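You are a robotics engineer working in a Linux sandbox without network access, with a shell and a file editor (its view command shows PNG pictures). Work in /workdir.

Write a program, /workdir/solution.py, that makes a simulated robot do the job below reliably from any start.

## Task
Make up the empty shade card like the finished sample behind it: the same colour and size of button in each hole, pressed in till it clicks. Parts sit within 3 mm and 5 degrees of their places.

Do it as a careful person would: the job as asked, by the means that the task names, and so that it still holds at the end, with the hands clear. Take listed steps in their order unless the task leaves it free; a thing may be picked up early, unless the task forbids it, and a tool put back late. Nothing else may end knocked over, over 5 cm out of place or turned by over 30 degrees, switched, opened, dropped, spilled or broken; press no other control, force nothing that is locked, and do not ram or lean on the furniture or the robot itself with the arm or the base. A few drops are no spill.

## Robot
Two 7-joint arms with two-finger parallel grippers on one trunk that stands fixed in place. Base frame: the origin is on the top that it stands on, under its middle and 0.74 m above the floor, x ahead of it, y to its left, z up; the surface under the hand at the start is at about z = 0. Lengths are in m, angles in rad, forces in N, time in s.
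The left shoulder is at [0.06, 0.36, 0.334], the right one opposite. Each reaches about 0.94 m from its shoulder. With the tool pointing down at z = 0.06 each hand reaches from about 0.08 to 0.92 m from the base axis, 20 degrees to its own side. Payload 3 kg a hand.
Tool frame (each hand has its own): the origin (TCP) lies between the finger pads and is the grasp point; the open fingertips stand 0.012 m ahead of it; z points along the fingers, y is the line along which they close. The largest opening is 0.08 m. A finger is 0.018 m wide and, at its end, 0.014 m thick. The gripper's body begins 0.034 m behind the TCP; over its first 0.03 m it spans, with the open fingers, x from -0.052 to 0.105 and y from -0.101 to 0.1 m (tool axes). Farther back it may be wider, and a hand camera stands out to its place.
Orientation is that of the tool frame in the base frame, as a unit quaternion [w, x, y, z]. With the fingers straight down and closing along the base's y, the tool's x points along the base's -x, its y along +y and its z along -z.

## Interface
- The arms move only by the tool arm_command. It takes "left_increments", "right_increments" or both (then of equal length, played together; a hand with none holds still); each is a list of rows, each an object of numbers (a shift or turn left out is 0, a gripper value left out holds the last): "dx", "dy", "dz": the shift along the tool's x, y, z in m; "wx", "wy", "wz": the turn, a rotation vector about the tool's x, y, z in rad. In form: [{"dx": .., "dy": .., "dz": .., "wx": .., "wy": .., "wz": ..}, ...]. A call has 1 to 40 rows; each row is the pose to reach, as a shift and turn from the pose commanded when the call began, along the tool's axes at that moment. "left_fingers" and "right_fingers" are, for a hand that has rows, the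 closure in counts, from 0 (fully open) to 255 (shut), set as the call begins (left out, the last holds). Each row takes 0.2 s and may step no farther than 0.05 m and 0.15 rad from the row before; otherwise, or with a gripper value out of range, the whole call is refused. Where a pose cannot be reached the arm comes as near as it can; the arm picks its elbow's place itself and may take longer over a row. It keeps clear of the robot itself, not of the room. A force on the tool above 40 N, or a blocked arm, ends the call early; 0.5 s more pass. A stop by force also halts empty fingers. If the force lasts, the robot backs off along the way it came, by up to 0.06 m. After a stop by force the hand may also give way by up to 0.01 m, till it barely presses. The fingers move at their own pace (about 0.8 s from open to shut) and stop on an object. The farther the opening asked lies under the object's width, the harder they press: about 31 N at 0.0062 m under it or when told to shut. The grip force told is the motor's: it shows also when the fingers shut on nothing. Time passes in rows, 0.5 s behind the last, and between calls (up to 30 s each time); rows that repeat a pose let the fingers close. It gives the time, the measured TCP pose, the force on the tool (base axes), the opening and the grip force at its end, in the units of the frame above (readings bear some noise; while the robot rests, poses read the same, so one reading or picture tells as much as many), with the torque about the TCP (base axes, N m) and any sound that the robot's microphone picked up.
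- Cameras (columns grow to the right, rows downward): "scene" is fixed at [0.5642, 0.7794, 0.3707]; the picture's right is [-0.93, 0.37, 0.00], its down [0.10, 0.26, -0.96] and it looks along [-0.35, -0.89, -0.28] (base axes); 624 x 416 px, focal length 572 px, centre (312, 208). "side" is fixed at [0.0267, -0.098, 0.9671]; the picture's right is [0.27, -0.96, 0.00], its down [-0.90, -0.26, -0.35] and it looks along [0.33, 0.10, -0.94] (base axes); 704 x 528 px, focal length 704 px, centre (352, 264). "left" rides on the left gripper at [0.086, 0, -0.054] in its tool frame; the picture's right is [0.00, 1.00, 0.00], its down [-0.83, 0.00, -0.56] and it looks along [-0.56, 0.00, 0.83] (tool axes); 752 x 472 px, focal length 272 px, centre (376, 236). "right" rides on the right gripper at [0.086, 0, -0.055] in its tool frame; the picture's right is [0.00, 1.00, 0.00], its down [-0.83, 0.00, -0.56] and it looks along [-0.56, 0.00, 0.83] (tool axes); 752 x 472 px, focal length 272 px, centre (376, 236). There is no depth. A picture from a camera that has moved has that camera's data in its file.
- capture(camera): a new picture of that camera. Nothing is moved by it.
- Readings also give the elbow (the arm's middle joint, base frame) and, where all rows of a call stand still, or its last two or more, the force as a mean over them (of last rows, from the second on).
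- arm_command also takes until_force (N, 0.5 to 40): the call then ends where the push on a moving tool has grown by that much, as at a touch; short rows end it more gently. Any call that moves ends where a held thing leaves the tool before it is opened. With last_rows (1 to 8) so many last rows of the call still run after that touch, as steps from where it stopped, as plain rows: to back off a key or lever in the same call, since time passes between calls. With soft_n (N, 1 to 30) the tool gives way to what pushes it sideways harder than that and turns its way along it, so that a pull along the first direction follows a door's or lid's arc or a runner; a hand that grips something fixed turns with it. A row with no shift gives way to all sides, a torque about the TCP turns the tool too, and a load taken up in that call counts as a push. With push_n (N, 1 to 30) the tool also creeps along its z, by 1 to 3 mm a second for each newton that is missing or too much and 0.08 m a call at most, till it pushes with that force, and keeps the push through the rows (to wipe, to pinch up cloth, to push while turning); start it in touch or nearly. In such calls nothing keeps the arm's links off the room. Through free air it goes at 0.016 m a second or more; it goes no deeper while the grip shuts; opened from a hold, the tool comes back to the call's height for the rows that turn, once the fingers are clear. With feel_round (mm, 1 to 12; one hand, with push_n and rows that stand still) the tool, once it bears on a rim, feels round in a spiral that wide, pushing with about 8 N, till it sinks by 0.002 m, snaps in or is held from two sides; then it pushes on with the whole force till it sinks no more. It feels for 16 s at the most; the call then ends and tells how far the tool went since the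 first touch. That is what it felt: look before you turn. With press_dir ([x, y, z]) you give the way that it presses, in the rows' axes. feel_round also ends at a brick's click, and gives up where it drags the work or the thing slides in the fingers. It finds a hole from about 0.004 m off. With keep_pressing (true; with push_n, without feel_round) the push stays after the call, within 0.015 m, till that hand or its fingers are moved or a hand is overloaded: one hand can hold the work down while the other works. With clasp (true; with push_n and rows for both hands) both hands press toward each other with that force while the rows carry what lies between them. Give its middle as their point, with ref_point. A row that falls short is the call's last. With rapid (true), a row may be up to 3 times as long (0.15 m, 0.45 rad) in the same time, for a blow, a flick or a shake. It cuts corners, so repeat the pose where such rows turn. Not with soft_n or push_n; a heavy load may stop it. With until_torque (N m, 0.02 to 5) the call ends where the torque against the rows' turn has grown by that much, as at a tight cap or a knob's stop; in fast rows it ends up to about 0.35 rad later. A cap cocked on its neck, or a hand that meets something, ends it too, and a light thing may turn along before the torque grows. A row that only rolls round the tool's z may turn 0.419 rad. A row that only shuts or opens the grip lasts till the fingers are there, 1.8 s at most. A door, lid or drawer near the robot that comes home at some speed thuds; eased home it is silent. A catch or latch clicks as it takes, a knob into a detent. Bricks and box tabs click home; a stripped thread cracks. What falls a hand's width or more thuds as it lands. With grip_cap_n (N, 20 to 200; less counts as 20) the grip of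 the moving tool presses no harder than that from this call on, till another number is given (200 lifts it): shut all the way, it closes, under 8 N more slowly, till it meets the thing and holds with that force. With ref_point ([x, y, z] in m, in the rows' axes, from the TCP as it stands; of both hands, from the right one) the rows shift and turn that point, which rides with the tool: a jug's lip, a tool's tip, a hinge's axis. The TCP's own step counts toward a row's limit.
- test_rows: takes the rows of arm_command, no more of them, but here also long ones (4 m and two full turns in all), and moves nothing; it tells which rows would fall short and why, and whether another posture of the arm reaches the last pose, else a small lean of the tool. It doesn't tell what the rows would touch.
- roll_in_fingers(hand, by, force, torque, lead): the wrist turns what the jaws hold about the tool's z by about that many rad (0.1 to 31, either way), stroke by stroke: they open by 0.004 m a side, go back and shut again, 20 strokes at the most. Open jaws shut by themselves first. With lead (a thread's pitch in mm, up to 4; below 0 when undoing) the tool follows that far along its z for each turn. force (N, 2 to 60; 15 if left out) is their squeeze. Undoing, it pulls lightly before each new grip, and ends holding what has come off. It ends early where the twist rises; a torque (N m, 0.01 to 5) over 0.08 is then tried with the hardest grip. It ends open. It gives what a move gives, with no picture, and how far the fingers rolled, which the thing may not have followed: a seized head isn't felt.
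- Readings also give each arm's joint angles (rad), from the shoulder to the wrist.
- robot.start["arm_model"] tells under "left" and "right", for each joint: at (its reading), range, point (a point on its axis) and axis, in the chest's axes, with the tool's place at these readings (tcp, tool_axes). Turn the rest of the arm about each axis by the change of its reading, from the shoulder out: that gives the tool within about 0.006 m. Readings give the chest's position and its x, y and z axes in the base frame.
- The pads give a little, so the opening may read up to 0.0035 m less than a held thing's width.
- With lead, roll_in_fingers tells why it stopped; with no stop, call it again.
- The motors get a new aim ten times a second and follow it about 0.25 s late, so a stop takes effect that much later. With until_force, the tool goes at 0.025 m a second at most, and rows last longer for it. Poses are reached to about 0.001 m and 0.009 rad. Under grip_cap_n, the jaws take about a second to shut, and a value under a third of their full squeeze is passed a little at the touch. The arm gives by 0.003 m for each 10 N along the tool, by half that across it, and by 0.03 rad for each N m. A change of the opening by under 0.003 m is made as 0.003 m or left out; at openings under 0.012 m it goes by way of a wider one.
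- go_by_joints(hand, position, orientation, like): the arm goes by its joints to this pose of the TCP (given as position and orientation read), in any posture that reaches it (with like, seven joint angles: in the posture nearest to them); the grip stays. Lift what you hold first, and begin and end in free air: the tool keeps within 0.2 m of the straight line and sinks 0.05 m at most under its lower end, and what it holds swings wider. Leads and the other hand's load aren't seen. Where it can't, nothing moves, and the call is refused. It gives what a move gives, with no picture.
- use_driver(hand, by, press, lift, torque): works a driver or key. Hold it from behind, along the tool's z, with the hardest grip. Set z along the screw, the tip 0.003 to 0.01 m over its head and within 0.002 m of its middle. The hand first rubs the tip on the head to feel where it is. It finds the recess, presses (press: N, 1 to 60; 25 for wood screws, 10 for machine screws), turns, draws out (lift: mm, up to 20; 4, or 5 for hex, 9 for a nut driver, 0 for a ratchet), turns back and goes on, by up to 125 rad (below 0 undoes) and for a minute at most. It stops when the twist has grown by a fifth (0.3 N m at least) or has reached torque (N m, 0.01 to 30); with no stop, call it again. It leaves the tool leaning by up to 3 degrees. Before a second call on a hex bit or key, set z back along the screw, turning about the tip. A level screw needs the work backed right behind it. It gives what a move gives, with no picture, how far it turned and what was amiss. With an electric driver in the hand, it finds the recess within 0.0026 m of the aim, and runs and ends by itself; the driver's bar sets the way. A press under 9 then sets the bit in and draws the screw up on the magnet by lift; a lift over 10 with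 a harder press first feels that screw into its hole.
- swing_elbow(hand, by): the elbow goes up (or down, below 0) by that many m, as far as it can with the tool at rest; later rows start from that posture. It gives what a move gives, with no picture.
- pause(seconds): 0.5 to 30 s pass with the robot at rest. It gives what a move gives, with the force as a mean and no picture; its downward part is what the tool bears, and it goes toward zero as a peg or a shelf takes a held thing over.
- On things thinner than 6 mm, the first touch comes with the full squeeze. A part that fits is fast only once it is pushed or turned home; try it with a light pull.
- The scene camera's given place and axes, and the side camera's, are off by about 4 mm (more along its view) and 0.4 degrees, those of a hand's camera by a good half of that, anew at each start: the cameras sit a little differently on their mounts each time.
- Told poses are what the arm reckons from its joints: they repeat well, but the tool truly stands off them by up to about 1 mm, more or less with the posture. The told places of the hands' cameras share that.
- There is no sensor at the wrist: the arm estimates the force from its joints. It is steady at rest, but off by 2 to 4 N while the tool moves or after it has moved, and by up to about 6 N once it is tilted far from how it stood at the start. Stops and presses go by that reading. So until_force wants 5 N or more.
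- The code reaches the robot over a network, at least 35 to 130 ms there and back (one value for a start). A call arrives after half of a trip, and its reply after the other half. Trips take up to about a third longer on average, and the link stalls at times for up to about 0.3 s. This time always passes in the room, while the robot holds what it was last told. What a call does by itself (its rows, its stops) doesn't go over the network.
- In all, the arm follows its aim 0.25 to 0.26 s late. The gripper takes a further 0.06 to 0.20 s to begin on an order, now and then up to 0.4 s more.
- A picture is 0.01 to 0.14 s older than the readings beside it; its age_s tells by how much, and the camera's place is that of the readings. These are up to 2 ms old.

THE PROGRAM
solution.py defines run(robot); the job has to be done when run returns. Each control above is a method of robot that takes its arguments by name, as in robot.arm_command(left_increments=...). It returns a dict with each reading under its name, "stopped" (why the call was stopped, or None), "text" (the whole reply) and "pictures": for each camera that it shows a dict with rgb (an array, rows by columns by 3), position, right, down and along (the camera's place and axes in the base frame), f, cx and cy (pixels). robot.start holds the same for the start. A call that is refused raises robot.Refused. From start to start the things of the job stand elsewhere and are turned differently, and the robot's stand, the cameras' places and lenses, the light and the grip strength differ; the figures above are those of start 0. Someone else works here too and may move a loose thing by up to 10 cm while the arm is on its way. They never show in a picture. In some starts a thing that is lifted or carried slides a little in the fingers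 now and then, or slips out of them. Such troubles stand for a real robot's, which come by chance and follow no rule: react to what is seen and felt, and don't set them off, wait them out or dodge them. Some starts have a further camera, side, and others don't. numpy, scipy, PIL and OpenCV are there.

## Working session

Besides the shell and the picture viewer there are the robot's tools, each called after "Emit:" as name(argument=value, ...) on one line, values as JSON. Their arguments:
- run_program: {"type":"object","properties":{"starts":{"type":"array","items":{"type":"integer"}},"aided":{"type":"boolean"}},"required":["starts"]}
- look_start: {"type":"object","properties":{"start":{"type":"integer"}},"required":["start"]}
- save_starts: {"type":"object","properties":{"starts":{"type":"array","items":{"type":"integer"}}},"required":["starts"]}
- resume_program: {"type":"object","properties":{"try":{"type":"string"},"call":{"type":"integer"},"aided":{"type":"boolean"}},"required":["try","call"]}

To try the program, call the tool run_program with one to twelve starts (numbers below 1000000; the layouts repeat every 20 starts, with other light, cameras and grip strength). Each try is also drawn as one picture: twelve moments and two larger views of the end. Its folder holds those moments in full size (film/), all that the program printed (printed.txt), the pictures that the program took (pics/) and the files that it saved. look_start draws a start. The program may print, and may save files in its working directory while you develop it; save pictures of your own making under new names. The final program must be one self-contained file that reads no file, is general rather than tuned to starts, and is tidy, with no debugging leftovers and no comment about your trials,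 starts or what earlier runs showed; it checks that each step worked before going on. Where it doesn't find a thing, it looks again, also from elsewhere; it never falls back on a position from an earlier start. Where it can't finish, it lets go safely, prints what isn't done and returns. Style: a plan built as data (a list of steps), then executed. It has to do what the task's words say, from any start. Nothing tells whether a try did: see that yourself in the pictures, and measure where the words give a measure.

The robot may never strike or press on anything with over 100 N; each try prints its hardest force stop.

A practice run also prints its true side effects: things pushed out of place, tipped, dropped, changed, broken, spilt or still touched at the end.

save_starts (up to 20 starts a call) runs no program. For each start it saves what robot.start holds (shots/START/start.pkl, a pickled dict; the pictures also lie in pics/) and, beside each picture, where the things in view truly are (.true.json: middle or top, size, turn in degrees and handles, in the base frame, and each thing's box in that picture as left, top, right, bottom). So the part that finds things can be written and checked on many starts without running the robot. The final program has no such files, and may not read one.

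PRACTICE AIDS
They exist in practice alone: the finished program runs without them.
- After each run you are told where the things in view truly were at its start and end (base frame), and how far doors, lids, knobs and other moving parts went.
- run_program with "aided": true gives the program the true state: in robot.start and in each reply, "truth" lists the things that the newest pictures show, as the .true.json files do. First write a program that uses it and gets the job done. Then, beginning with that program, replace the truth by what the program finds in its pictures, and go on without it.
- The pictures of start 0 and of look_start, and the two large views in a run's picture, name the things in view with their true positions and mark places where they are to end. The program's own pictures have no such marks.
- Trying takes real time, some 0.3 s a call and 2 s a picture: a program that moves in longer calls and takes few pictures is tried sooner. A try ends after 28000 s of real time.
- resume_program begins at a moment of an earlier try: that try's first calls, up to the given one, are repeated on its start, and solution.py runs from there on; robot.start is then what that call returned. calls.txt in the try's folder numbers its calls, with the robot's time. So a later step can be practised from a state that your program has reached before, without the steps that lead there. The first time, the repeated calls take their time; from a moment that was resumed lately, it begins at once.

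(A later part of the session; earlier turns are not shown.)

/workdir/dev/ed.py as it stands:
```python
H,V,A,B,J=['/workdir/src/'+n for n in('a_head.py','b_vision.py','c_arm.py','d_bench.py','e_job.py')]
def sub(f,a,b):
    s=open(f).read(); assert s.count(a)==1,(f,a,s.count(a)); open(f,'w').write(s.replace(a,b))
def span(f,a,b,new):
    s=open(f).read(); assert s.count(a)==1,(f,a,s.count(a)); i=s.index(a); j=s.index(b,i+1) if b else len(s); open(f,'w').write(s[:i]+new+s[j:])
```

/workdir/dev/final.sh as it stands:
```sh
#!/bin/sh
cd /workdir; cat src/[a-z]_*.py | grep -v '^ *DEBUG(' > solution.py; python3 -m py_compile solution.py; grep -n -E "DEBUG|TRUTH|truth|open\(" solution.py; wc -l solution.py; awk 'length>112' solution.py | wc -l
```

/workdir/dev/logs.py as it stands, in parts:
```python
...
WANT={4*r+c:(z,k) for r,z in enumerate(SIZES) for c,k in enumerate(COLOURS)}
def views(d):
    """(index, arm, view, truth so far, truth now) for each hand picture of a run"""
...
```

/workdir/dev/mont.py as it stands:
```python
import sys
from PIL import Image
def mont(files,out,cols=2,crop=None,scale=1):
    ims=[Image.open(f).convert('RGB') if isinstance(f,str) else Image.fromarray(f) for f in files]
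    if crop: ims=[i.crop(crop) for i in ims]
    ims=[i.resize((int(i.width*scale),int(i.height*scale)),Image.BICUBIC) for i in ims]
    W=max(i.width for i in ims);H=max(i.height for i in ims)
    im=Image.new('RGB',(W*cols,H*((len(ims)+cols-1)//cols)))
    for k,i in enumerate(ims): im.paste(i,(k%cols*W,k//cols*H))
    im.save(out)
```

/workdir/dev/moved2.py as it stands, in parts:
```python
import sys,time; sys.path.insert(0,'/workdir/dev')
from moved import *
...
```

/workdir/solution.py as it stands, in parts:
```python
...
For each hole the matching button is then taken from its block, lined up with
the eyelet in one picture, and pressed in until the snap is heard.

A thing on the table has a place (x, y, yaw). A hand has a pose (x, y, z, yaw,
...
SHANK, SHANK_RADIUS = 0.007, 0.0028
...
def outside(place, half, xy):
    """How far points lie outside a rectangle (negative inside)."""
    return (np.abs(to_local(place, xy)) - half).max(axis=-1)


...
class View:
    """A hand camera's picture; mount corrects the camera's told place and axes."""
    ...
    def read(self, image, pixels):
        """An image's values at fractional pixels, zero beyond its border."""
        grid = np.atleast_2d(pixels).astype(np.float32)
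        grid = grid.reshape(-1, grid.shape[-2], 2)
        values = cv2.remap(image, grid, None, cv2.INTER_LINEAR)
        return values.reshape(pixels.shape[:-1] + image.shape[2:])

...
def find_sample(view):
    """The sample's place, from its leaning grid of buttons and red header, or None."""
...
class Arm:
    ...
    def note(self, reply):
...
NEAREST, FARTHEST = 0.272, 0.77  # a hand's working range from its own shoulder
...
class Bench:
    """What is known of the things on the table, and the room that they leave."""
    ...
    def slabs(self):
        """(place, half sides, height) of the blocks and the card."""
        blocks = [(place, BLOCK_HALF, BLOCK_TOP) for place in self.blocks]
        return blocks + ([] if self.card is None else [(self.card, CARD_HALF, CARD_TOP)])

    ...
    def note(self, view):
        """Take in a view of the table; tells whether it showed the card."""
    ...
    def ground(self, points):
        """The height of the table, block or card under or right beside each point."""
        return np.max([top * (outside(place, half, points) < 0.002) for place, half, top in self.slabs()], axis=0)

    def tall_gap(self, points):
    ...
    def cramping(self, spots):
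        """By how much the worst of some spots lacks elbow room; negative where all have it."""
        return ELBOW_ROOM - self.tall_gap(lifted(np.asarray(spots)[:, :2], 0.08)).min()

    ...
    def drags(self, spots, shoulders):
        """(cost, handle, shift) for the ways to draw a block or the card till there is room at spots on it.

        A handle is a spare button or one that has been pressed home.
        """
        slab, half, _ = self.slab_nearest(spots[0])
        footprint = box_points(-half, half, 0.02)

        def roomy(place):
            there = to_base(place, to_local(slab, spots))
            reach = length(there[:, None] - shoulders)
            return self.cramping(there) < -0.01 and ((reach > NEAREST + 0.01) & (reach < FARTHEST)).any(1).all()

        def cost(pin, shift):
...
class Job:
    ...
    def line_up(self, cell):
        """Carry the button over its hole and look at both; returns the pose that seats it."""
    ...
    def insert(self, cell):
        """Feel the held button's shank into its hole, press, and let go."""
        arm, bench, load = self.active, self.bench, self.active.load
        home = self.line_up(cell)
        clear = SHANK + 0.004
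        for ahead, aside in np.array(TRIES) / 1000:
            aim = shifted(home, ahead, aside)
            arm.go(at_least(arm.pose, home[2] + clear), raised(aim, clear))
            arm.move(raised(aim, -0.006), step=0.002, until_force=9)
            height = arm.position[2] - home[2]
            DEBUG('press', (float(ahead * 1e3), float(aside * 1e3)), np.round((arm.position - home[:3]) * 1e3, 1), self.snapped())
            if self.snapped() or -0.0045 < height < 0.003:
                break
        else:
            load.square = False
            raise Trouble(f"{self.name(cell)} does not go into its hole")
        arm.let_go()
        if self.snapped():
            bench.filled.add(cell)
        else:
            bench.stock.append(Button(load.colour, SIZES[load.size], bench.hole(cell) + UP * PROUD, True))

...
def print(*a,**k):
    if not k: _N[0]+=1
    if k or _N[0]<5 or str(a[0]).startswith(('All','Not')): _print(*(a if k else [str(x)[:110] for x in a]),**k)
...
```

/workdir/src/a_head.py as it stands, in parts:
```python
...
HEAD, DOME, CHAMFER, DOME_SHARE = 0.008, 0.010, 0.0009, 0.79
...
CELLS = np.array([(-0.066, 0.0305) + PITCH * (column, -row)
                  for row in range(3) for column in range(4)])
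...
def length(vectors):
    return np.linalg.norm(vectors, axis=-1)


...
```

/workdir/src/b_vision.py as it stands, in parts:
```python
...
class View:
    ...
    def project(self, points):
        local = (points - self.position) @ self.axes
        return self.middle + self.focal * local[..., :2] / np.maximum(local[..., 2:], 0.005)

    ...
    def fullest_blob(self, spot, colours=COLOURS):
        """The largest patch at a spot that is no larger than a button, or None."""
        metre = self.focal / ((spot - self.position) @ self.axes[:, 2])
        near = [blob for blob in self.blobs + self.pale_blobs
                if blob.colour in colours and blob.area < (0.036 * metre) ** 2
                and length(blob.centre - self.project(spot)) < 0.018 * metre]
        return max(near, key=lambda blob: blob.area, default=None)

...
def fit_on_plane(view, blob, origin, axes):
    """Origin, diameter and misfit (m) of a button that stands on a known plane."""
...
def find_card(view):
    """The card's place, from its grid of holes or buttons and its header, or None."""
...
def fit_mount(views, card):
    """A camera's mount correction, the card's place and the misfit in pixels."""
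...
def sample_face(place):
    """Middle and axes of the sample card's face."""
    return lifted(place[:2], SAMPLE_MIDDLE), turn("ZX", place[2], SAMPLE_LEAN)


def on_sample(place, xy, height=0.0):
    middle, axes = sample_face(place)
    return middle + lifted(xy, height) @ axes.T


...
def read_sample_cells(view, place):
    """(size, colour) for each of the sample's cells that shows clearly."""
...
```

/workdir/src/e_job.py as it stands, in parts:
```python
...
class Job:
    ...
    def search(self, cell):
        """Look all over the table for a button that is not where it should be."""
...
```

```bash
cd /workdir && python3 - <<'EOF'
import sys; sys.path.insert(0,'/workdir/dev')
from ed import *
sub(J,'''        home = self.line_up(cell)
        clear = SHANK + 0.004
''','''        home, clear = self.line_up(cell), SHANK + 0.004
        self.sounds.clear()
''')
sub(H,'''the eyelet in one picture, and pressed in until the snap is heard.
''','''the eyelet in one picture, and pressed in until the snap is heard. A dropped
button is searched for and picked up again. A block or card that lies where no
hand has room is slid aside, and put back afterwards.
''')
sub(B,'''            return self.cramping(there) < -0.01 and ((reach > NEAREST + 0.01) & (reach < FARTHEST)).any(1).all()
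''','''            in_reach = ((reach > NEAREST + 0.01) & (reach < FARTHEST)).any(axis=1)
            return in_reach.all() and self.cramping(there) < -0.01
''')
sub(B,'''        """(cost, handle, shift) for the ways to draw a block or the card till there is room at spots on it.

        A handle is a spare button or one that has been pressed home.
''','''        """(cost, handle, shift) for the ways to slide a block or the card to where spots on it have room.

        A handle is a spare button or one that has been pressed home.
''')
EOF
mkdir -p bak/v7 && cp src/* bak/v7/; sh dev/final.sh; python3 -m pyflakes solution.py 2>&1 | head; grep -n "#" solution.py | cut -c1-130
python3 - <<'EOF'
import sys,re,ast; sys.path.insert(0,'/workdir')
import solution as S, numpy as np, cv2, pickle
src=open('/workdir/solution.py').read()
names=[n.name for n in ast.walk(ast.parse(src)) if isinstance(n,(ast.FunctionDef,ast.ClassDef))]+[n for n in dir(S) if n.isupper()]+['re','Counter','suppress','field','replace','cached_property','lru_cache','islice','permutations']
print('unused',[n for n in names if len(re.findall(r'\b'+n+r'\b',src))<2])
print(cv2.minAreaRect(np.zeros((0,2),np.float32)))
st=pickle.load(open('/workdir/shots/0/start.pkl','rb')); p=dict(st['pictures']['right'])
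for im in (np.zeros_like(p['rgb']),np.full_like(p['rgb'],255),np.random.randint(0,255,p['rgb'].shape).astype(np.uint8)):
    v=S.View(dict(p,rgb=im),np.zeros(6)); b=S.Bench(); print(b.note(v),S.find_sample(v),b.blocks)
EOF
```

```text
1633 solution.py
1
python3.13: No module named pyflakes
25:# The buttons. A button's origin is the middle of its head's underside.
29:PROUD = 0.001  # how high a button stands in its hole until it snaps
30:# Hue and its spread in degrees, and the least saturation.
34:# The cards, with the header along +y. Cells count row by row from the header.
44:# The wooden blocks that the buttons stand in.
48:# The robot.
62:# ---------------------------------------------------------------- geometry
167:# ------------------------------------------------------------------ seeing
170:EDGE_GLOSS = 0.35  # pixels of a glossy button's outline that mirror its surroundings
496:        # The outline is much the same either way up; the groove round the dome tells.
661:# ------------------------------------------------------------------ moving
671:    square: bool = True  # whether it is held well enough to go into a hole
819:# ------------------------------------------------------------ the workplace
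822:GRIP_HEIGHT = FINGERTIP + 0.001  # of the TCP over a button's origin
824:NEAREST, FARTHEST = 0.272, 0.77  # a hand's working range from its own shoulder
827:ELBOW_ROOM = 0.075  # how far from tall things a hand can work freely
828:WIDEST_SWING = 2.3  # of the hand's yaw from the line to its shoulder
830:PLAY, TIGHT_PLAY = 0.014, 0.008  # how much wider than a button the fingers open
1088:# ------------------------------------------------------------------ the job
1090:HOVER = 0.034  # from this far short of its goal the camera sees past the fingers and their load
1096:# Where to feel for a hole, in mm along and across the camera's view.
1117:    # Getting about
1157:    # Looking
1294:    # Taking buttons
1426:    # Blocks or a card that lie too close to the robot or the sample
1465:    # Putting buttons in
1582:# ----------------------------------------------------------------- the plan
unused ['run']
((0.0, 0.0), (0.0, 0.0), 0.0)
False None []
False None []
False None []
```

```bash
cd /workdir && awk 'length>112 {print FILENAME": "$0}' solution.py && python3 - <<'EOF'
import sys; sys.path.insert(0,'/workdir/dev')
from ed import *
sub(B,'''        return np.max([top * (outside(place, half, points) < 0.002) for place, half, top in self.slabs()], axis=0)
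''','''        tops = [top * (outside(place, half, points) < 0.002) for place, half, top in self.slabs()]
        return np.max(tops, axis=0)
''')
EOF
cp src/* bak/v7/; sh dev/final.sh; md5sum solution.py; tail -54 solution.py
```

```text
solution.py:         return np.max([top * (outside(place, half, points) < 0.002) for place, half, top in self.slabs()], axis=0)
1634 solution.py
0
e9e18db8d902293ff2bc32717db3f447  solution.py
                arm.move(raised(arm.pose, FINGERTIP - arm.pose[2]), step=0.004, until_force=6)
                arm.let_go()
# ----------------------------------------------------------------- the plan

@dataclass
class Step:
    """An action of the Job, by name, and how often to try it."""
    action: str
    arguments: tuple = ()
    tries: int = 4


PREPARATION = [Step("clear_hands"), Step("survey", ("right",)), Step("read_sample", ("right",)),
               Step("calibrate", ("right",)), Step("calibrate", ("left",)), Step("take_stock")]
ROUNDS = 2


def work_plan(job):
    """The steps for the open holes: by hand, large buttons first, the hard-to-reach last."""
    def rank(cell):
        button = job.bench.button_for(cell)
        ways = job.ways_to_take(button, cell) if button else []
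        easy = ways and job.bench.cramping([job.bench.hole(cell)]) <= 0
        return (job.change_cost(ways[0][1]) if easy else np.inf), -SIZES[job.bench.wanted[cell][0]]

    plan = []
    for cell in sorted(job.bench.open_cells(), key=rank):
        plan += [Step("fill", (cell,), tries=6), Step("empty_hand")]
    return plan + [Step("put_things_back"), Step("inspect")]


def carry_out(job, step, refused):
    """Try a step until it works; tells whether it did."""
    for _ in range(step.tries):
        try:
            getattr(job, step.action)(*step.arguments)
            return True
        except (Trouble, refused) as trouble:
            print(f"{step.action}: {trouble}")
    return False


def run(robot):
    job = Job(robot)
    prepared = all(carry_out(job, step, robot.Refused) for step in PREPARATION)
    for _ in range(ROUNDS):
        if prepared and job.bench.open_cells():
            for step in work_plan(job):
                carry_out(job, step, robot.Refused)
    carry_out(job, Step("clear_hands"), robot.Refused)
    missing = [job.name(cell) for cell in job.bench.open_cells()] if prepared else ["any button"]
    print("Not pressed in: " + ", ".join(missing) if missing else "All twelve buttons clicked home.")
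    if job.drawn:
        print("Not put back: a block or card that was slid aside.")
```

Emit:
run_program(starts=[4020,4021,4022,4023,4024,4025,4026,4027,4028,4029])

```text
start 4020: the program ran to its end; ended at 285 s after 261 calls; force stops 0; side effects: none; picture: runs/027_start4020/film.png
truly, at the start (base frame, m): empty shade card middle [0.296, -0.039, 0.007], turned -94.0 degrees; large teal button middle [0.306, 0.259, 0.014], turned 67.0 degrees; medium orange button middle [0.357, 0.237, 0.014], turned 67.0 degrees; large purple button middle [0.408, 0.214, 0.014], turned 67.0 degrees; small purple button middle [0.46, 0.192, 0.014], turned 67.0 degrees; medium pink button middle [0.283, 0.205, 0.014], turned 67.0 degrees; large pink button middle [0.386, 0.161, 0.014], turned 67.0 degrees; medium purple button middle [0.437, 0.139, 0.014], turned 67.0 degrees; medium teal button middle [0.2, -0.208, 0.014], turned 76.0 degrees; small pink button middle [0.363, -0.248, 0.014], turned 76.0 degrees; small teal button middle [0.186, -0.264, 0.014], turned 76.0 degrees; large orange button middle [0.24, -0.278, 0.014], turned 76.0 degrees; small orange button middle [0.295, -0.291, 0.014], turned 76.0 degrees; finished sample card middle [0.556, -0.082, 0.091], turned -99.0 degrees; orange button pot middle [0.455, -0.39, 0.021], turned -90.0 degrees; teal button pot middle [0.37, -0.39, 0.021], turned -90.0 degrees
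truly, at the end (base frame, m): empty shade card middle [0.296, -0.038, 0.007], turned -94.0 degrees; large teal button middle [0.233, -0.015, 0.016], turned 35.0 degrees; medium orange button middle [0.273, -0.114, 0.016], turned 6.0 degrees; large purple button middle [0.23, -0.063, 0.016], turned 30.0 degrees; small purple button middle [0.324, -0.07, 0.016], turned 31.0 degrees; medium pink button middle [0.283, 0.029, 0.016], turned 49.0 degrees; large pink button middle [0.237, 0.033, 0.016], turned 36.0 degrees; medium purple button middle [0.277, -0.066, 0.016], turned 44.0 degrees; medium teal button middle [0.28, -0.019, 0.016], turned 178.0 degrees; small pink button middle [0.33, 0.026, 0.016], turned 123.0 degrees; small teal button middle [0.327, -0.022, 0.016], turned 177.0 degrees; large orange button middle [0.226, -0.111, 0.016], turned 149.0 degrees; small orange button middle [0.32, -0.118, 0.016], turned 85.0 degrees
read_sample: the sample could not be read
read_sample: the sample could not be read
All twelve buttons clicked home.

start 4021: the program ran to its end; ended at 237 s after 202 calls; force stops 0; side effects: none; picture: runs/027_start4021/film.png
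truly, at the start (base frame, m): empty shade card middle [0.287, -0.004, 0.007], turned -79.0 degrees; large teal button middle [0.255, 0.248, 0.014], turned 91.0 degrees; medium orange button middle [0.311, 0.25, 0.014], turned 91.0 degrees; large purple button middle [0.367, 0.251, 0.014], turned 91.0 degrees; small purple button middle [0.423, 0.252, 0.014], turned 91.0 degrees; medium pink button middle [0.256, 0.19, 0.014], turned 91.0 degrees; large pink button middle [0.368, 0.193, 0.014], turned 91.0 degrees; medium purple button middle [0.424, 0.194, 0.014], turned 91.0 degrees; medium teal button middle [0.24, -0.176, 0.014], turned 87.0 degrees; small pink button middle [0.408, -0.184, 0.014], turned 87.0 degrees; small teal button middle [0.238, -0.234, 0.014], turned 87.0 degrees; large orange button middle [0.294, -0.237, 0.014], turned 87.0 degrees; small orange button middle [0.35, -0.239, 0.014], turned 87.0 degrees; orange button pot middle [0.455, -0.34, 0.021], turned -90.0 degrees; finished sample card middle [0.581, 0.061, 0.091], turned -64.0 degrees; small black button middle [0.352, -0.181, 0.014], turned 87.0 degrees
truly, at the end (base frame, m): empty shade card middle [0.287, -0.002, 0.007], turned -79.0 degrees; large teal button middle [0.221, 0.003, 0.016], turned 34.0 degrees; medium orange button middle [0.285, -0.082, 0.016], turned 78.0 degrees; large purple button middle [0.23, -0.044, 0.016], turned 53.0 degrees; small purple button middle [0.322, -0.026, 0.016], turned 52.0 degrees; medium pink button middle [0.257, 0.059, 0.016], turned 86.0 degrees; large pink button middle [0.211, 0.05, 0.016], turned 82.0 degrees; medium purple button middle [0.276, -0.035, 0.016], turned 55.0 degrees; medium teal button middle [0.267, 0.012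, 0.016], turned 99.0 degrees; small pink button middle [0.303, 0.068, 0.016], turned 95.0 degrees; small teal button middle [0.313, 0.021, 0.016], turned 142.0 degrees; large orange button middle [0.239, -0.091, 0.016], turned 87.0 degrees; small orange button middle [0.332, -0.073, 0.016], turned 94.0 degrees
All twelve buttons clicked home.

start 4022: the program ran to its end; ended at 249 s after 215 calls; force stops 1, the hardest at 40 N; side effects: none; picture: runs/027_start4022/film.png
truly, at the start (base frame, m): empty shade card middle [0.269, -0.046, 0.007], turned -165.0 degrees; large teal button middle [0.271, 0.262, 0.014], turned 65.0 degrees; medium orange button middle [0.322, 0.238, 0.014], turned 65.0 degrees; large purple button middle [0.373, 0.214, 0.014], turned 65.0 degrees; small purple button middle [0.423, 0.19, 0.014], turned 65.0 degrees; medium pink button middle [0.247, 0.209, 0.014], turned 65.0 degrees; large pink button middle [0.348, 0.161, 0.014], turned 65.0 degrees; medium purple button middle [0.398, 0.137, 0.014], turned 65.0 degrees; medium teal button middle [0.246, -0.24, 0.014], turned 86.0 degrees; small pink button middle [0.413, -0.251, 0.014], turned 86.0 degrees; small teal button middle [0.242, -0.297, 0.014], turned 86.0 degrees; large orange button middle [0.297, -0.301, 0.014], turned 86.0 degrees; small orange button middle [0.353, -0.305, 0.014], turned 86.0 degrees; orange button pot middle [0.455, -0.39, 0.021], turned -90.0 degrees; leaflet middle [0.629, -0.58, 0.133], turned -90.0 degrees; finished sample card middle [0.571, -0.013, 0.091], turned -80.0 degrees
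truly, at the end (base frame, m): empty shade card middle [0.269, -0.047, 0.007], turned -165.0 degrees; large teal button middle [0.269, 0.02, 0.016], turned 55.0 degrees; medium orange button middle [0.189, -0.051, 0.016], turned -78.0 degrees; large purple button middle [0.223, 0.007, 0.016], turned 33.0 degrees; small purple button middle [0.247, -0.084, 0.016], turned 22.0 degrees; medium pink button middle [0.328, -0.013, 0.016], turned 37.0 degrees; large pink button middle [0.315, 0.032, 0.016], turned 61.0 degrees; medium purple button middle [0.235, -0.038, 0.016], turned 32.0 degrees; medium teal button middle [0.281, -0.026, 0.016], turned 133.0 degrees; small pink button middle [0.34, -0.059, 0.016], turned 90.0 degrees; small teal button middle [0.294, -0.071, 0.016], turned 177.0 degrees; large orange button middle [0.176, -0.006, 0.016], turned -2.0 degrees; small orange button middle [0.201, -0.096, 0.016], turned -15.0 degrees
All twelve buttons clicked home.

start 4023: the program ran to its end; ended at 255 s after 216 calls; force stops 0; side effects: none; picture: runs/027_start4023/film.png
truly, at the start (base frame, m): empty shade card middle [0.315, -0.052, 0.007], turned 98.0 degrees; large teal button middle [0.214, 0.2, 0.014], turned 82.0 degrees; medium orange button middle [0.269, 0.192, 0.014], turned 82.0 degrees; large purple button middle [0.325, 0.184, 0.014], turned 82.0 degrees; small purple button middle [0.38, 0.176, 0.014], turned 82.0 degrees; medium pink button middle [0.206, 0.142, 0.014], turned 82.0 degrees; large pink button middle [0.317, 0.127, 0.014], turned 82.0 degrees; medium purple button middle [0.372, 0.119, 0.014], turned 82.0 degrees; medium teal button middle [0.346, -0.236, 0.014], turned 85.0 degrees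; small pink button middle [0.513, -0.251, 0.014], turned 85.0 degrees; small teal button middle [0.341, -0.294, 0.014], turned 85.0 degrees; large orange button middle [0.396, -0.299, 0.014], turned 85.0 degrees; small orange button middle [0.452, -0.304, 0.014], turned 85.0 degrees; finished sample card middle [0.571, -0.051, 0.091], turned -90.0 degrees; small black button middle [0.458, -0.246, 0.014], turned 85.0 degrees; orange button pot middle [0.455, -0.39, 0.021], turned -90.0 degrees
truly, at the end (base frame, m): empty shade card middle [0.315, -0.053, 0.007], turned 98.0 degrees; large teal button middle [0.381, -0.062, 0.016], turned 33.0 degrees; medium orange button middle [0.321, 0.027, 0.016], turned 68.0 degrees; large purple button middle [0.374, -0.014, 0.016], turned 73.0 degrees; small purple button middle [0.281, -0.027, 0.016], turned 51.0 degrees; medium pink button middle [0.341, -0.116, 0.016], turned 51.0 degrees; large pink button middle [0.388, -0.109, 0.016], turned 94.0 degrees; medium purple button middle [0.328, -0.021, 0.016], turned 74.0 degrees; medium teal button middle [0.334, -0.068, 0.016], turned 91.0 degrees; small pink button middle [0.295, -0.122, 0.016], turned 74.0 degrees; small teal button middle [0.288, -0.075, 0.016], turned 89.0 degrees; large orange button middle [0.368, 0.033, 0.016], turned 110.0 degrees; small orange button middle [0.275, 0.02, 0.016], turned 87.0 degrees
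All twelve buttons clicked home.

start 4024: the program ran to its end; ended at 224 s after 200 calls; force stops 0; side effects: none; picture: runs/027_start4024/film.png
truly, at the start (base frame, m): empty shade card middle [0.353, -0.052, 0.007], turned -92.0 degrees; large teal button middle [0.223, 0.18, 0.014], turned 114.0 degrees; medium orange button middle [0.274, 0.203, 0.014], turned 114.0 degrees; large purple button middle [0.325, 0.226, 0.014], turned 114.0 degrees; small purple button middle [0.376, 0.248, 0.014], turned 114.0 degrees; medium pink button middle [0.247, 0.127, 0.014], turned 114.0 degrees; large pink button middle [0.349, 0.173, 0.014], turned 114.0 degrees; medium purple button middle [0.4, 0.196, 0.014], turned 114.0 degrees; medium teal button middle [0.314, -0.213, 0.014], turned 92.0 degrees; small pink button middle [0.482, -0.207, 0.014], turned 92.0 degrees; small teal button middle [0.317, -0.271, 0.014], turned 92.0 degrees; large orange button middle [0.372, -0.269, 0.014], turned 92.0 degrees; small orange button middle [0.428, -0.267, 0.014], turned 92.0 degrees; orange button pot middle [0.455, -0.39, 0.021], turned -90.0 degrees; finished sample card middle [0.57, 0.009, 0.091], turned -78.0 degrees; leaflet middle [0.629, -0.58, 0.133], turned -90.0 degrees
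truly, at the end (base frame, m): empty shade card middle [0.354, -0.052, 0.007], turned -92.0 degrees; large teal button middle [0.291, -0.032, 0.016], turned 112.0 degrees; medium orange button middle [0.334, -0.13, 0.016], turned 85.0 degrees; large purple button middle [0.289, -0.08, 0.016], turned 79.0 degrees; small purple button middle [0.383, -0.084, 0.016], turned 79.0 degrees; medium pink button middle [0.34, 0.014, 0.016], turned 115.0 degrees; large pink button middle [0.293, 0.016, 0.016], turned 91.0 degrees; medium purple button middle [0.336, -0.082, 0.016], turned 82.0 degrees; medium teal button middle [0.338, -0.034, 0.016], turned 104.0 degrees; small pink button middle [0.387, 0.012, 0.016], turned 150.0 degrees; small teal button middle [0.385, -0.036, 0.016], turned 135.0 degrees; large orange button middle [0.287, -0.128, 0.016], turned 91.0 degrees; small orange button middle [0.381, -0.132, 0.016], turned 94.0 degrees
All twelve buttons clicked home.

start 4025: the program ran to its end; ended at 255 s after 214 calls; force stops 1, the hardest at 40 N; side effects: none; picture: runs/027_start4025/film.png
truly, at the start (base frame, m): empty shade card middle [0.263, -0.071, 0.007], turned -90.0 degrees; large teal button middle [0.143, 0.151, 0.014], turned 101.0 degrees; medium orange button middle [0.198, 0.162, 0.014], turned 101.0 degrees; large purple button middle [0.253, 0.172, 0.014], turned 101.0 degrees; small purple button middle [0.308, 0.183, 0.014], turned 101.0 degrees; medium pink button middle [0.154, 0.094, 0.014], turned 101.0 degrees; large pink button middle [0.264, 0.116, 0.014], turned 101.0 degrees; medium purple button middle [0.319, 0.126, 0.014], turned 101.0 degrees; medium teal button middle [0.266, -0.245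, 0.014], turned 96.0 degrees; small pink button middle [0.433, -0.226, 0.014], turned 96.0 degrees; small teal button middle [0.273, -0.303, 0.014], turned 96.0 degrees; large orange button middle [0.329, -0.296, 0.014], turned 96.0 degrees; small orange button middle [0.384, -0.29, 0.014], turned 96.0 degrees; finished sample card middle [0.529, -0.058, 0.091], turned -97.0 degrees; orange button pot middle [0.405, -0.39, 0.021], turned -90.0 degrees; small black button middle [0.378, -0.233, 0.014], turned 96.0 degrees
truly, at the end (base frame, m): empty shade card middle [0.264, -0.071, 0.007], turned -90.0 degrees; large teal button middle [0.2, -0.053, 0.016], turned 137.0 degrees; medium orange button middle [0.247, -0.149, 0.016], turned 75.0 degrees; large purple button middle [0.2, -0.101, 0.016], turned 84.0 degrees; small purple button middle [0.294, -0.101, 0.016], turned 74.0 degrees; medium pink button middle [0.247, -0.005, 0.016], turned -174.0 degrees; large pink button middle [0.2, -0.005, 0.016], turned 107.0 degrees; medium purple button middle [0.247, -0.101, 0.016], turned 76.0 degrees; medium teal button middle [0.247, -0.053, 0.016], turned 94.0 degrees; small pink button middle [0.294, -0.005, 0.016], turned 134.0 degrees; small teal button middle [0.294, -0.053, 0.016], turned 159.0 degrees; large orange button middle [0.2, -0.149, 0.016], turned 90.0 degrees; small orange button middle [0.294, -0.149, 0.016], turned 95.0 degrees
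All twelve buttons clicked home.

start 4026: the program ran to its end; ended at 300 s after 264 calls; force stops 0; side effects: none; picture: runs/027_start4026/film.png
truly, at the start (base frame, m): empty shade card middle [0.298, -0.038, 0.007], turned -91.0 degrees; large teal button middle [0.295, 0.223, 0.014], turned 79.0 degrees; medium orange button middle [0.35, 0.212, 0.014], turned 79.0 degrees; large purple button middle [0.405, 0.201, 0.014], turned 79.0 degrees; small purple button middle [0.46, 0.191, 0.014], turned 79.0 degrees; medium pink button middle [0.284, 0.166, 0.014], turned 79.0 degrees; large pink button middle [0.394, 0.144, 0.014], turned 79.0 degrees; medium purple button middle [0.449, 0.134, 0.014], turned 79.0 degrees; medium teal button middle [0.157, -0.214, 0.014], turned 99.0 degrees; small pink button middle [0.323, -0.189, 0.014], turned 99.0 degrees; small teal button middle [0.166, -0.271, 0.014], turned 99.0 degrees; large orange button middle [0.221, -0.263, 0.014], turned 99.0 degrees; small orange button middle [0.276, -0.254, 0.014], turned 99.0 degrees; finished sample card middle [0.566, -0.108, 0.091], turned -97.0 degrees; button block middle [0.372, 0.178, 0.006], turned -101.0 degrees; medium black button middle [0.339, 0.155, 0.014], turned 79.0 degrees
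truly, at the end (base frame, m): empty shade card middle [0.3, -0.039, 0.007], turned -91.0 degrees; large teal button middle [0.236, -0.02, 0.016], turned 65.0 degrees; medium orange button middle [0.282, -0.117, 0.016], turned 49.0 degrees; large purple button middle [0.235, -0.068, 0.016], turned 36.0 degrees; small purple button middle [0.329, -0.069, 0.016], turned 44.0 degrees; medium pink button middle [0.283, 0.027, 0.016], turned 64.0 degrees; large pink button middle [0.236, 0.028, 0.016], turned 49.0 degrees; medium purple button middle [0.282, -0.069, 0.016], turned 47.0 degrees; medium teal button middle [0.283, -0.021, 0.016], turned 154.0 degrees; small pink button middle [0.33, 0.027, 0.016], turned 113.0 degrees; small teal button middle [0.33, -0.021, 0.016], turned 159.0 degrees; large orange button middle [0.235, -0.116, 0.016], turned 173.0 degrees; small orange button middle [0.329, -0.117, 0.016], turned 108.0 degrees
All twelve buttons clicked home.

start 4027: the program ran to its end; ended at 261 s after 234 calls; force stops 0; side effects: none; picture: runs/027_start4027/film.png
truly, at the start (base frame, m): empty shade card middle [0.297, -0.054, 0.007], turned -85.0 degrees; large teal button middle [0.327, 0.212, 0.014], turned 76.0 degrees; medium orange button middle [0.381, 0.198, 0.014], turned 76.0 degrees; large purple button middle [0.436, 0.184, 0.014], turned 76.0 degrees; small purple button middle [0.49, 0.17, 0.014], turned 76.0 degrees; medium pink button middle [0.313, 0.156, 0.014], turned 76.0 degrees; large pink button middle [0.421, 0.128, 0.014], turned 76.0 degrees; medium purple button middle [0.475, 0.114, 0.014], turned 76.0 degrees; medium teal button middle [0.168, -0.234, 0.014], turned 90.0 degrees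; small pink button middle [0.336, -0.234, 0.014], turned 90.0 degrees; small teal button middle [0.167, -0.292, 0.014], turned 90.0 degrees; large orange button middle [0.223, -0.292, 0.014], turned 90.0 degrees; small orange button middle [0.279, -0.292, 0.014], turned 90.0 degrees; finished sample card middle [0.553, -0.086, 0.091], turned -90.0 degrees; orange button pot middle [0.455, -0.39, 0.021], turned -90.0 degrees; button block middle [0.401, 0.163, 0.006], turned -104.0 degrees
truly, at the end (base frame, m): empty shade card middle [0.297, -0.056, 0.007], turned -86.0 degrees; large teal button middle [0.231, -0.043, 0.016], turned 54.0 degrees; medium orange button middle [0.285, -0.135, 0.016], turned 54.0 degrees; large purple button middle [0.235, -0.09, 0.016], turned 32.0 degrees; small purple button middle [0.329, -0.083, 0.016], turned 41.0 degrees; medium pink button middle [0.275, 0.009, 0.016], turned 65.0 degrees; large pink button middle [0.228, 0.005, 0.016], turned 43.0 degrees; medium purple button middle [0.282, -0.087, 0.016], turned 78.0 degrees; medium teal button middle [0.278, -0.039, 0.016], turned -149.0 degrees; small pink button middle [0.322, 0.012, 0.016], turned 102.0 degrees; small teal button middle [0.325, -0.036, 0.016], turned 165.0 degrees; large orange button middle [0.239, -0.138, 0.016], turned 172.0 degrees; small orange button middle [0.332, -0.131, 0.016], turned 144.0 degrees
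All twelve buttons clicked home.

start 4028: the program ran to its end; ended at 240 s after 200 calls; force stops 0; side effects: none; picture: runs/027_start4028/film.png
truly, at the start (base frame, m): empty shade card middle [0.311, 0.003, 0.007], turned -98.0 degrees; large teal button middle [0.182, 0.267, 0.014], turned 95.0 degrees; medium orange button middle [0.238, 0.272, 0.014], turned 95.0 degrees; large purple button middle [0.293, 0.278, 0.014], turned 95.0 degrees; small purple button middle [0.349, 0.283, 0.014], turned 95.0 degrees; medium pink button middle [0.187, 0.209, 0.014], turned 95.0 degrees; large pink button middle [0.299, 0.22, 0.014], turned 95.0 degrees; medium purple button middle [0.354, 0.225, 0.014], turned 95.0 degrees; medium teal button middle [0.211, -0.21, 0.014], turned 101.0 degrees; small pink button middle [0.376, -0.179, 0.014], turned 101.0 degrees; small teal button middle [0.222, -0.267, 0.014], turned 101.0 degrees; large orange button middle [0.277, -0.257, 0.014], turned 101.0 degrees; small orange button middle [0.332, -0.246, 0.014], turned 101.0 degrees; finished sample card middle [0.551, 0.001, 0.091], turned -74.0 degrees; orange button pot middle [0.455, -0.34, 0.021], turned -90.0 degrees; teal button pot middle [0.37, -0.34, 0.021], turned -90.0 degrees
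truly, at the end (base frame, m): empty shade card middle [0.311, 0.002, 0.007], turned -98.0 degrees; large teal button middle [0.25, 0.028, 0.016], turned -6.0 degrees; medium orange button middle [0.284, -0.073, 0.016], turned -4.0 degrees; large purple button middle [0.244, -0.019, 0.016], turned 70.0 degrees; small purple button middle [0.337, -0.032, 0.016], turned 56.0 degrees; medium pink button middle [0.303, 0.07, 0.016], turned 1.0 degrees; large pink button middle [0.257, 0.076, 0.016], turned 70.0 degrees; medium purple button middle [0.29, -0.026, 0.016], turned 62.0 degrees; medium teal button middle [0.297, 0.022, 0.016], turned -153.0 degrees; small pink button middle [0.35, 0.063, 0.016], turned 133.0 degrees; small teal button middle [0.343, 0.016, 0.016], turned -131.0 degrees; large orange button middle [0.238, -0.067, 0.016], turned 103.0 degrees; small orange button middle [0.331, -0.079, 0.016], turned 108.0 degrees
All twelve buttons clicked home.

start 4029: the program ran to its end; ended at 266 s after 235 calls; force stops 0; side effects: none; picture: runs/027_start4029/film.png
truly, at the start (base frame, m): empty shade card middle [0.28, -0.011, 0.007], turned 93.0 degrees; large teal button middle [0.173, 0.206, 0.014], turned 88.0 degrees; medium orange button middle [0.229, 0.204, 0.014], turned 88.0 degrees; large purple button middle [0.285, 0.202, 0.014], turned 88.0 degrees; small purple button middle [0.341, 0.2, 0.014], turned 88.0 degrees; medium pink button middle [0.171, 0.148, 0.014], turned 88.0 degrees; large pink button middle [0.283, 0.144, 0.014], turned 88.0 degrees; medium purple button middle [0.339, 0.142, 0.014], turned 88.0 degrees; medium teal button middle [0.151, -0.178, 0.014], turned 78.0 degrees;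 small pink button middle [0.315, -0.213, 0.014], turned 78.0 degrees; small teal button middle [0.139, -0.235, 0.014], turned 78.0 degrees; large orange button middle [0.193, -0.247, 0.014], turned 78.0 degrees; small orange button middle [0.248, -0.258, 0.014], turned 78.0 degrees; orange button pot middle [0.405, -0.34, 0.021], turned -90.0 degrees; teal button pot middle [0.32, -0.34, 0.021], turned -90.0 degrees; finished sample card middle [0.533, -0.025, 0.091], turned -93.0 degrees
truly, at the end (base frame, m): empty shade card middle [0.28, -0.011, 0.007], turned 92.0 degrees; large teal button middle [0.345, -0.026, 0.016], turned 7.0 degrees; medium orange button middle [0.294, 0.068, 0.016], turned 51.0 degrees; large purple button middle [0.343, 0.022, 0.016], turned 82.0 degrees; small purple button middle [0.249, 0.018, 0.016], turned 58.0 degrees; medium pink button middle [0.3, -0.076, 0.016], turned 62.0 degrees; large pink button middle [0.347, -0.074, 0.016], turned 101.0 degrees; medium purple button middle [0.296, 0.02, 0.016], turned 78.0 degrees; medium teal button middle [0.298, -0.028, 0.016], turned 117.0 degrees; small pink button middle [0.253, -0.078, 0.016], turned 78.0 degrees; small teal button middle [0.251, -0.03, 0.016], turned 119.0 degrees; large orange button middle [0.34, 0.07, 0.016], turned 161.0 degrees; small orange button middle [0.247, 0.066, 0.016], turned 128.0 degrees
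All twelve buttons clicked home.
```

```bash
cd /workdir; cat > dev/d11.py <<'EOF'
import sys,json; sys.path.insert(0,'/workdir/dev')
from logs import *
import PIL.Image as I
def picview(f):
    j=json.load(open(f[:-4]+'.json'))
    p={k:np.array(j[k]) for k in('position','right','down','along','f','cx','cy')}; p['rgb']=np.array(I.open(f).convert('RGB'))
    return View(p,np.zeros(6))
if __name__=='__main__':
  ims=[]
  for f in sorted(glob.glob('/workdir/runs/027_start4020/pics/*right.png'))[2:9]:
    v=picview(f); pl=find_sample(v)
    if pl is None: print(f[-13:],None); ims.append(v.picture['rgb'][20:300,200:560]); continue
    k=read_sample_cells(v,pl); out=[]
    for c in range(12):
        if k.get(c)!=WANT[c]:
            b=v.fullest_blob(on_sample(pl,CELLS[c],HEAD/2)); seat=on_sample(pl,CELLS[c])
            if b is None: out.append((c,None)); continue
            o,d,m=fit_on_plane(v,b,seat,sample_face(pl)[1]); out.append((c,b.colour,*np.round(np.r_[length(o-seat),d,m]*1e3,1).tolist()))
    print(f[-13:],np.round(pl,3),out)
    p=v.project(on_sample(pl,np.zeros(2))).round().astype(int)
    ims.append(np.pad(v.picture['rgb'],((140,140),(180,180),(0,0)))[p[1]:p[1]+280,p[0]:p[0]+360])
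  I.fromarray(np.vstack([np.hstack(ims[:3]),np.hstack(ims[3:6])])).save('/tmp/a.png')
EOF
python3 dev/d11.py
```

```text
008_right.png [ 0.539 -0.078 -1.709] [(3, 'orange', 4.0, 16.8, 0.5)]
011_right.png [ 0.534 -0.126 -1.715] [(0, 'teal', 3.2, 16.8, 0.2), (1, 'purple', 2.6, 17.1, 0.2), (2, 'orange', 3.6, 17.1, 0.3), (3, None), (4, 'teal', 1.9, 21.5, 0.2), (5, 'purple', 0.6, 21.7, 0.1), (6, 'orange', 2.4, 21.8, 0.1), (7, None), (8, 'teal', 2.3, 26.1, 0.2), (9, 'purple', 1.6, 26.7, 0.1), (10, 'orange', 2.9, 26.8, 0.2), (11, None)]
015_right.png [ 0.538 -0.084 -1.748] [(3, 'orange', 4.4, 16.8, 0.2), (11, 'orange', 5.1, 26.2, 0.2)]
018_right.png [ 0.541 -0.077 -1.7  ] [(3, 'orange', 4.1, 16.9, 0.4)]
021_right.png [ 0.537 -0.085 -1.749] [(5, 'teal', 1.1, 21.0, 0.4)]
025_right.png [ 0.54  -0.073 -1.685] [(3, 'orange', 4.2, 17.0, 0.3), (5, 'teal', 0.8, 21.0, 0.5)]
028_right.png [ 0.54  -0.08  -1.722] [(3, 'orange', 5.0, 17.1, 0.3), (7, 'orange', 4.1, 21.7, 0.2), (11, 'orange', 4.7, 26.5, 0.2)]
```

View /tmp/a.png

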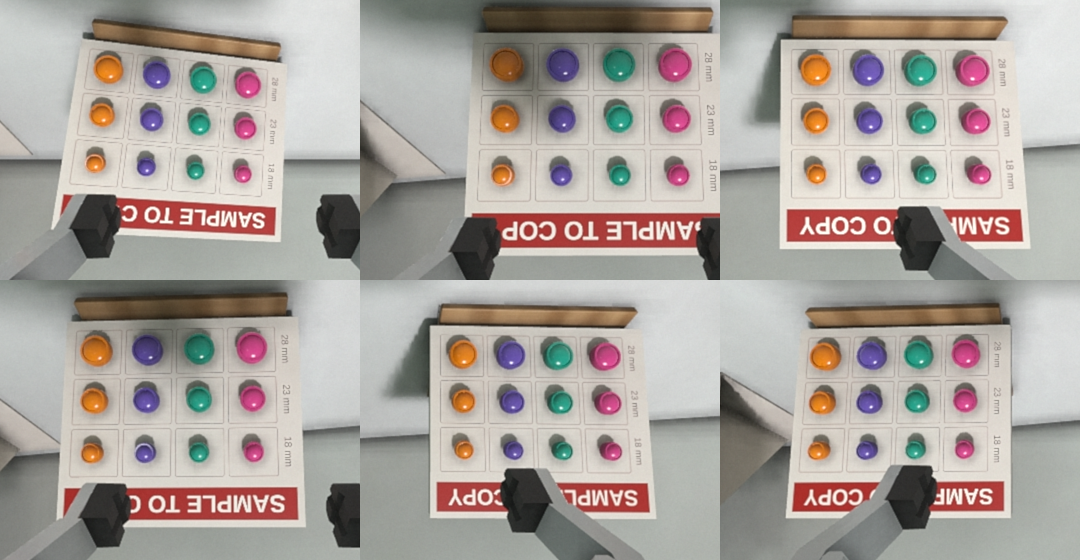

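```bash
cd /workdir && cat > dev/mnt.py <<'EOF'
import sys; sys.path.insert(0,'/workdir/dev')
from d11 import *
from multiprocessing import Pool
def moved(v,m,e):
    """the view as it would be told with a mount error e instead of m"""
    p=dict(v.picture); A=np.stack([p[k] for k in('right','down','along')],1)
    p['position']=p['position']+A@(m[:3]-e); w=View(p,np.zeros(6)); w.hidden=v.hidden; return w
def one(d):
    txt=open(d+'/debug.txt').read()
    if 'eyelets are not' in txt: return None
    end=int(re.search(r'\[(\d+)\] calib right',txt)[1]); V=[]
    for i,a,v,T,now in views(d):
        if i>end: break
        V.append((v,a.position[2],a.axes[2,0])); m=a.mount
    out=[]
    for z in (-.018,-.014,-.010,.010,.014,.018):
        e=np.r_[m[:2],z]; W=[moved(v,m,e) for v,_,_ in V]
        c=find_card(W[-4]); s=find_sample(W[1]); s0=find_sample(V[1][0])
        r='S' if s is None else ('X' if s0 is not None and length(s[:2]-s0[:2])>.025 else '.')
        if c is None: out.append(r+'C'); continue
        try:
            mm,cc,mis=fit_mount(W[-3:],c); out.append(r+('.' if mis<.7 and length(mm[:3]-e)<.001 else 'M'))
        except Trouble: out.append(r+'E')
    return d[-4:],' '.join(out)
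if __name__=='__main__':
    M=np.array([m.split() for f in glob.glob('/workdir/runs/0[12]*/debug.txt') for m in re.findall(r'calib \w+ \[(.*?)\]',open(f).read())],float)
    print(len(M),M.std(0).round(1),np.abs(M).max(0))
    fs=sorted(glob.glob('/workdir/runs/027_start4020/pics/*right.png')); V=[picview(f) for f in fs]
    k=[i for i,v in enumerate(V) if v.position[2]<.17][0]
    print('4020',np.round(fit_mount(V[k:k+3],find_card(V[k-1]))[0]*1e3,1)) if len(sys.argv)>1 else 0
    with Pool(2) as p:
        for o in p.map(one,sorted(glob.glob('/workdir/runs/02[46]*'))+glob.glob('/workdir/runs/018*')):
            if o: print(*o)
EOF
time python3 dev/mnt.py 1 2>&1 | tail -32
```

```text
133 [1.4 1.4 2.7 3.4 3.1 1.8] [ 3.4  4.8  8.2 21.1 18.3  8.4]
4020 [-0.2  1.7 -5.5 -2.9 -1.3 -1.2]
t300 .. .. .. .. .. .E
t301 .. X. .. .. .M .C
t303 .. .. .. .E .E .E
t304 S. .. X. .. .C .C
t305 .. .. .. .. .C .C
t306 .. .. .. .. .E .E
t307 X. .. .. .. .. ..
t308 X. .. .. .E .E .E
t309 .. .. .. .. .. .M
t310 SM S. .. .. .C .C
t311 SM .. .. .. XC .C
t312 .. .. .. .. .E .C
t313 .. .. .. .. .. .C
t314 S. .. .. .. .. ..
t315 .M .M .. .. .C .C
t316 SC .M .. .. .. ..
t317 .E .. .. .. .. .C
t318 SM .. .. .. .C .C
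t319 .M SM .. .. .. XC
t219 .. .. .. .. .. .C
t202 .. .. .. .. .. .M
t212 .. .. .. .. .C .C
rt90 S. .. .. .. .. SC
t217 .C .M .. .. .C .C
real	0m57.532s
user	1m48.634s
sys	0m2.364s
```

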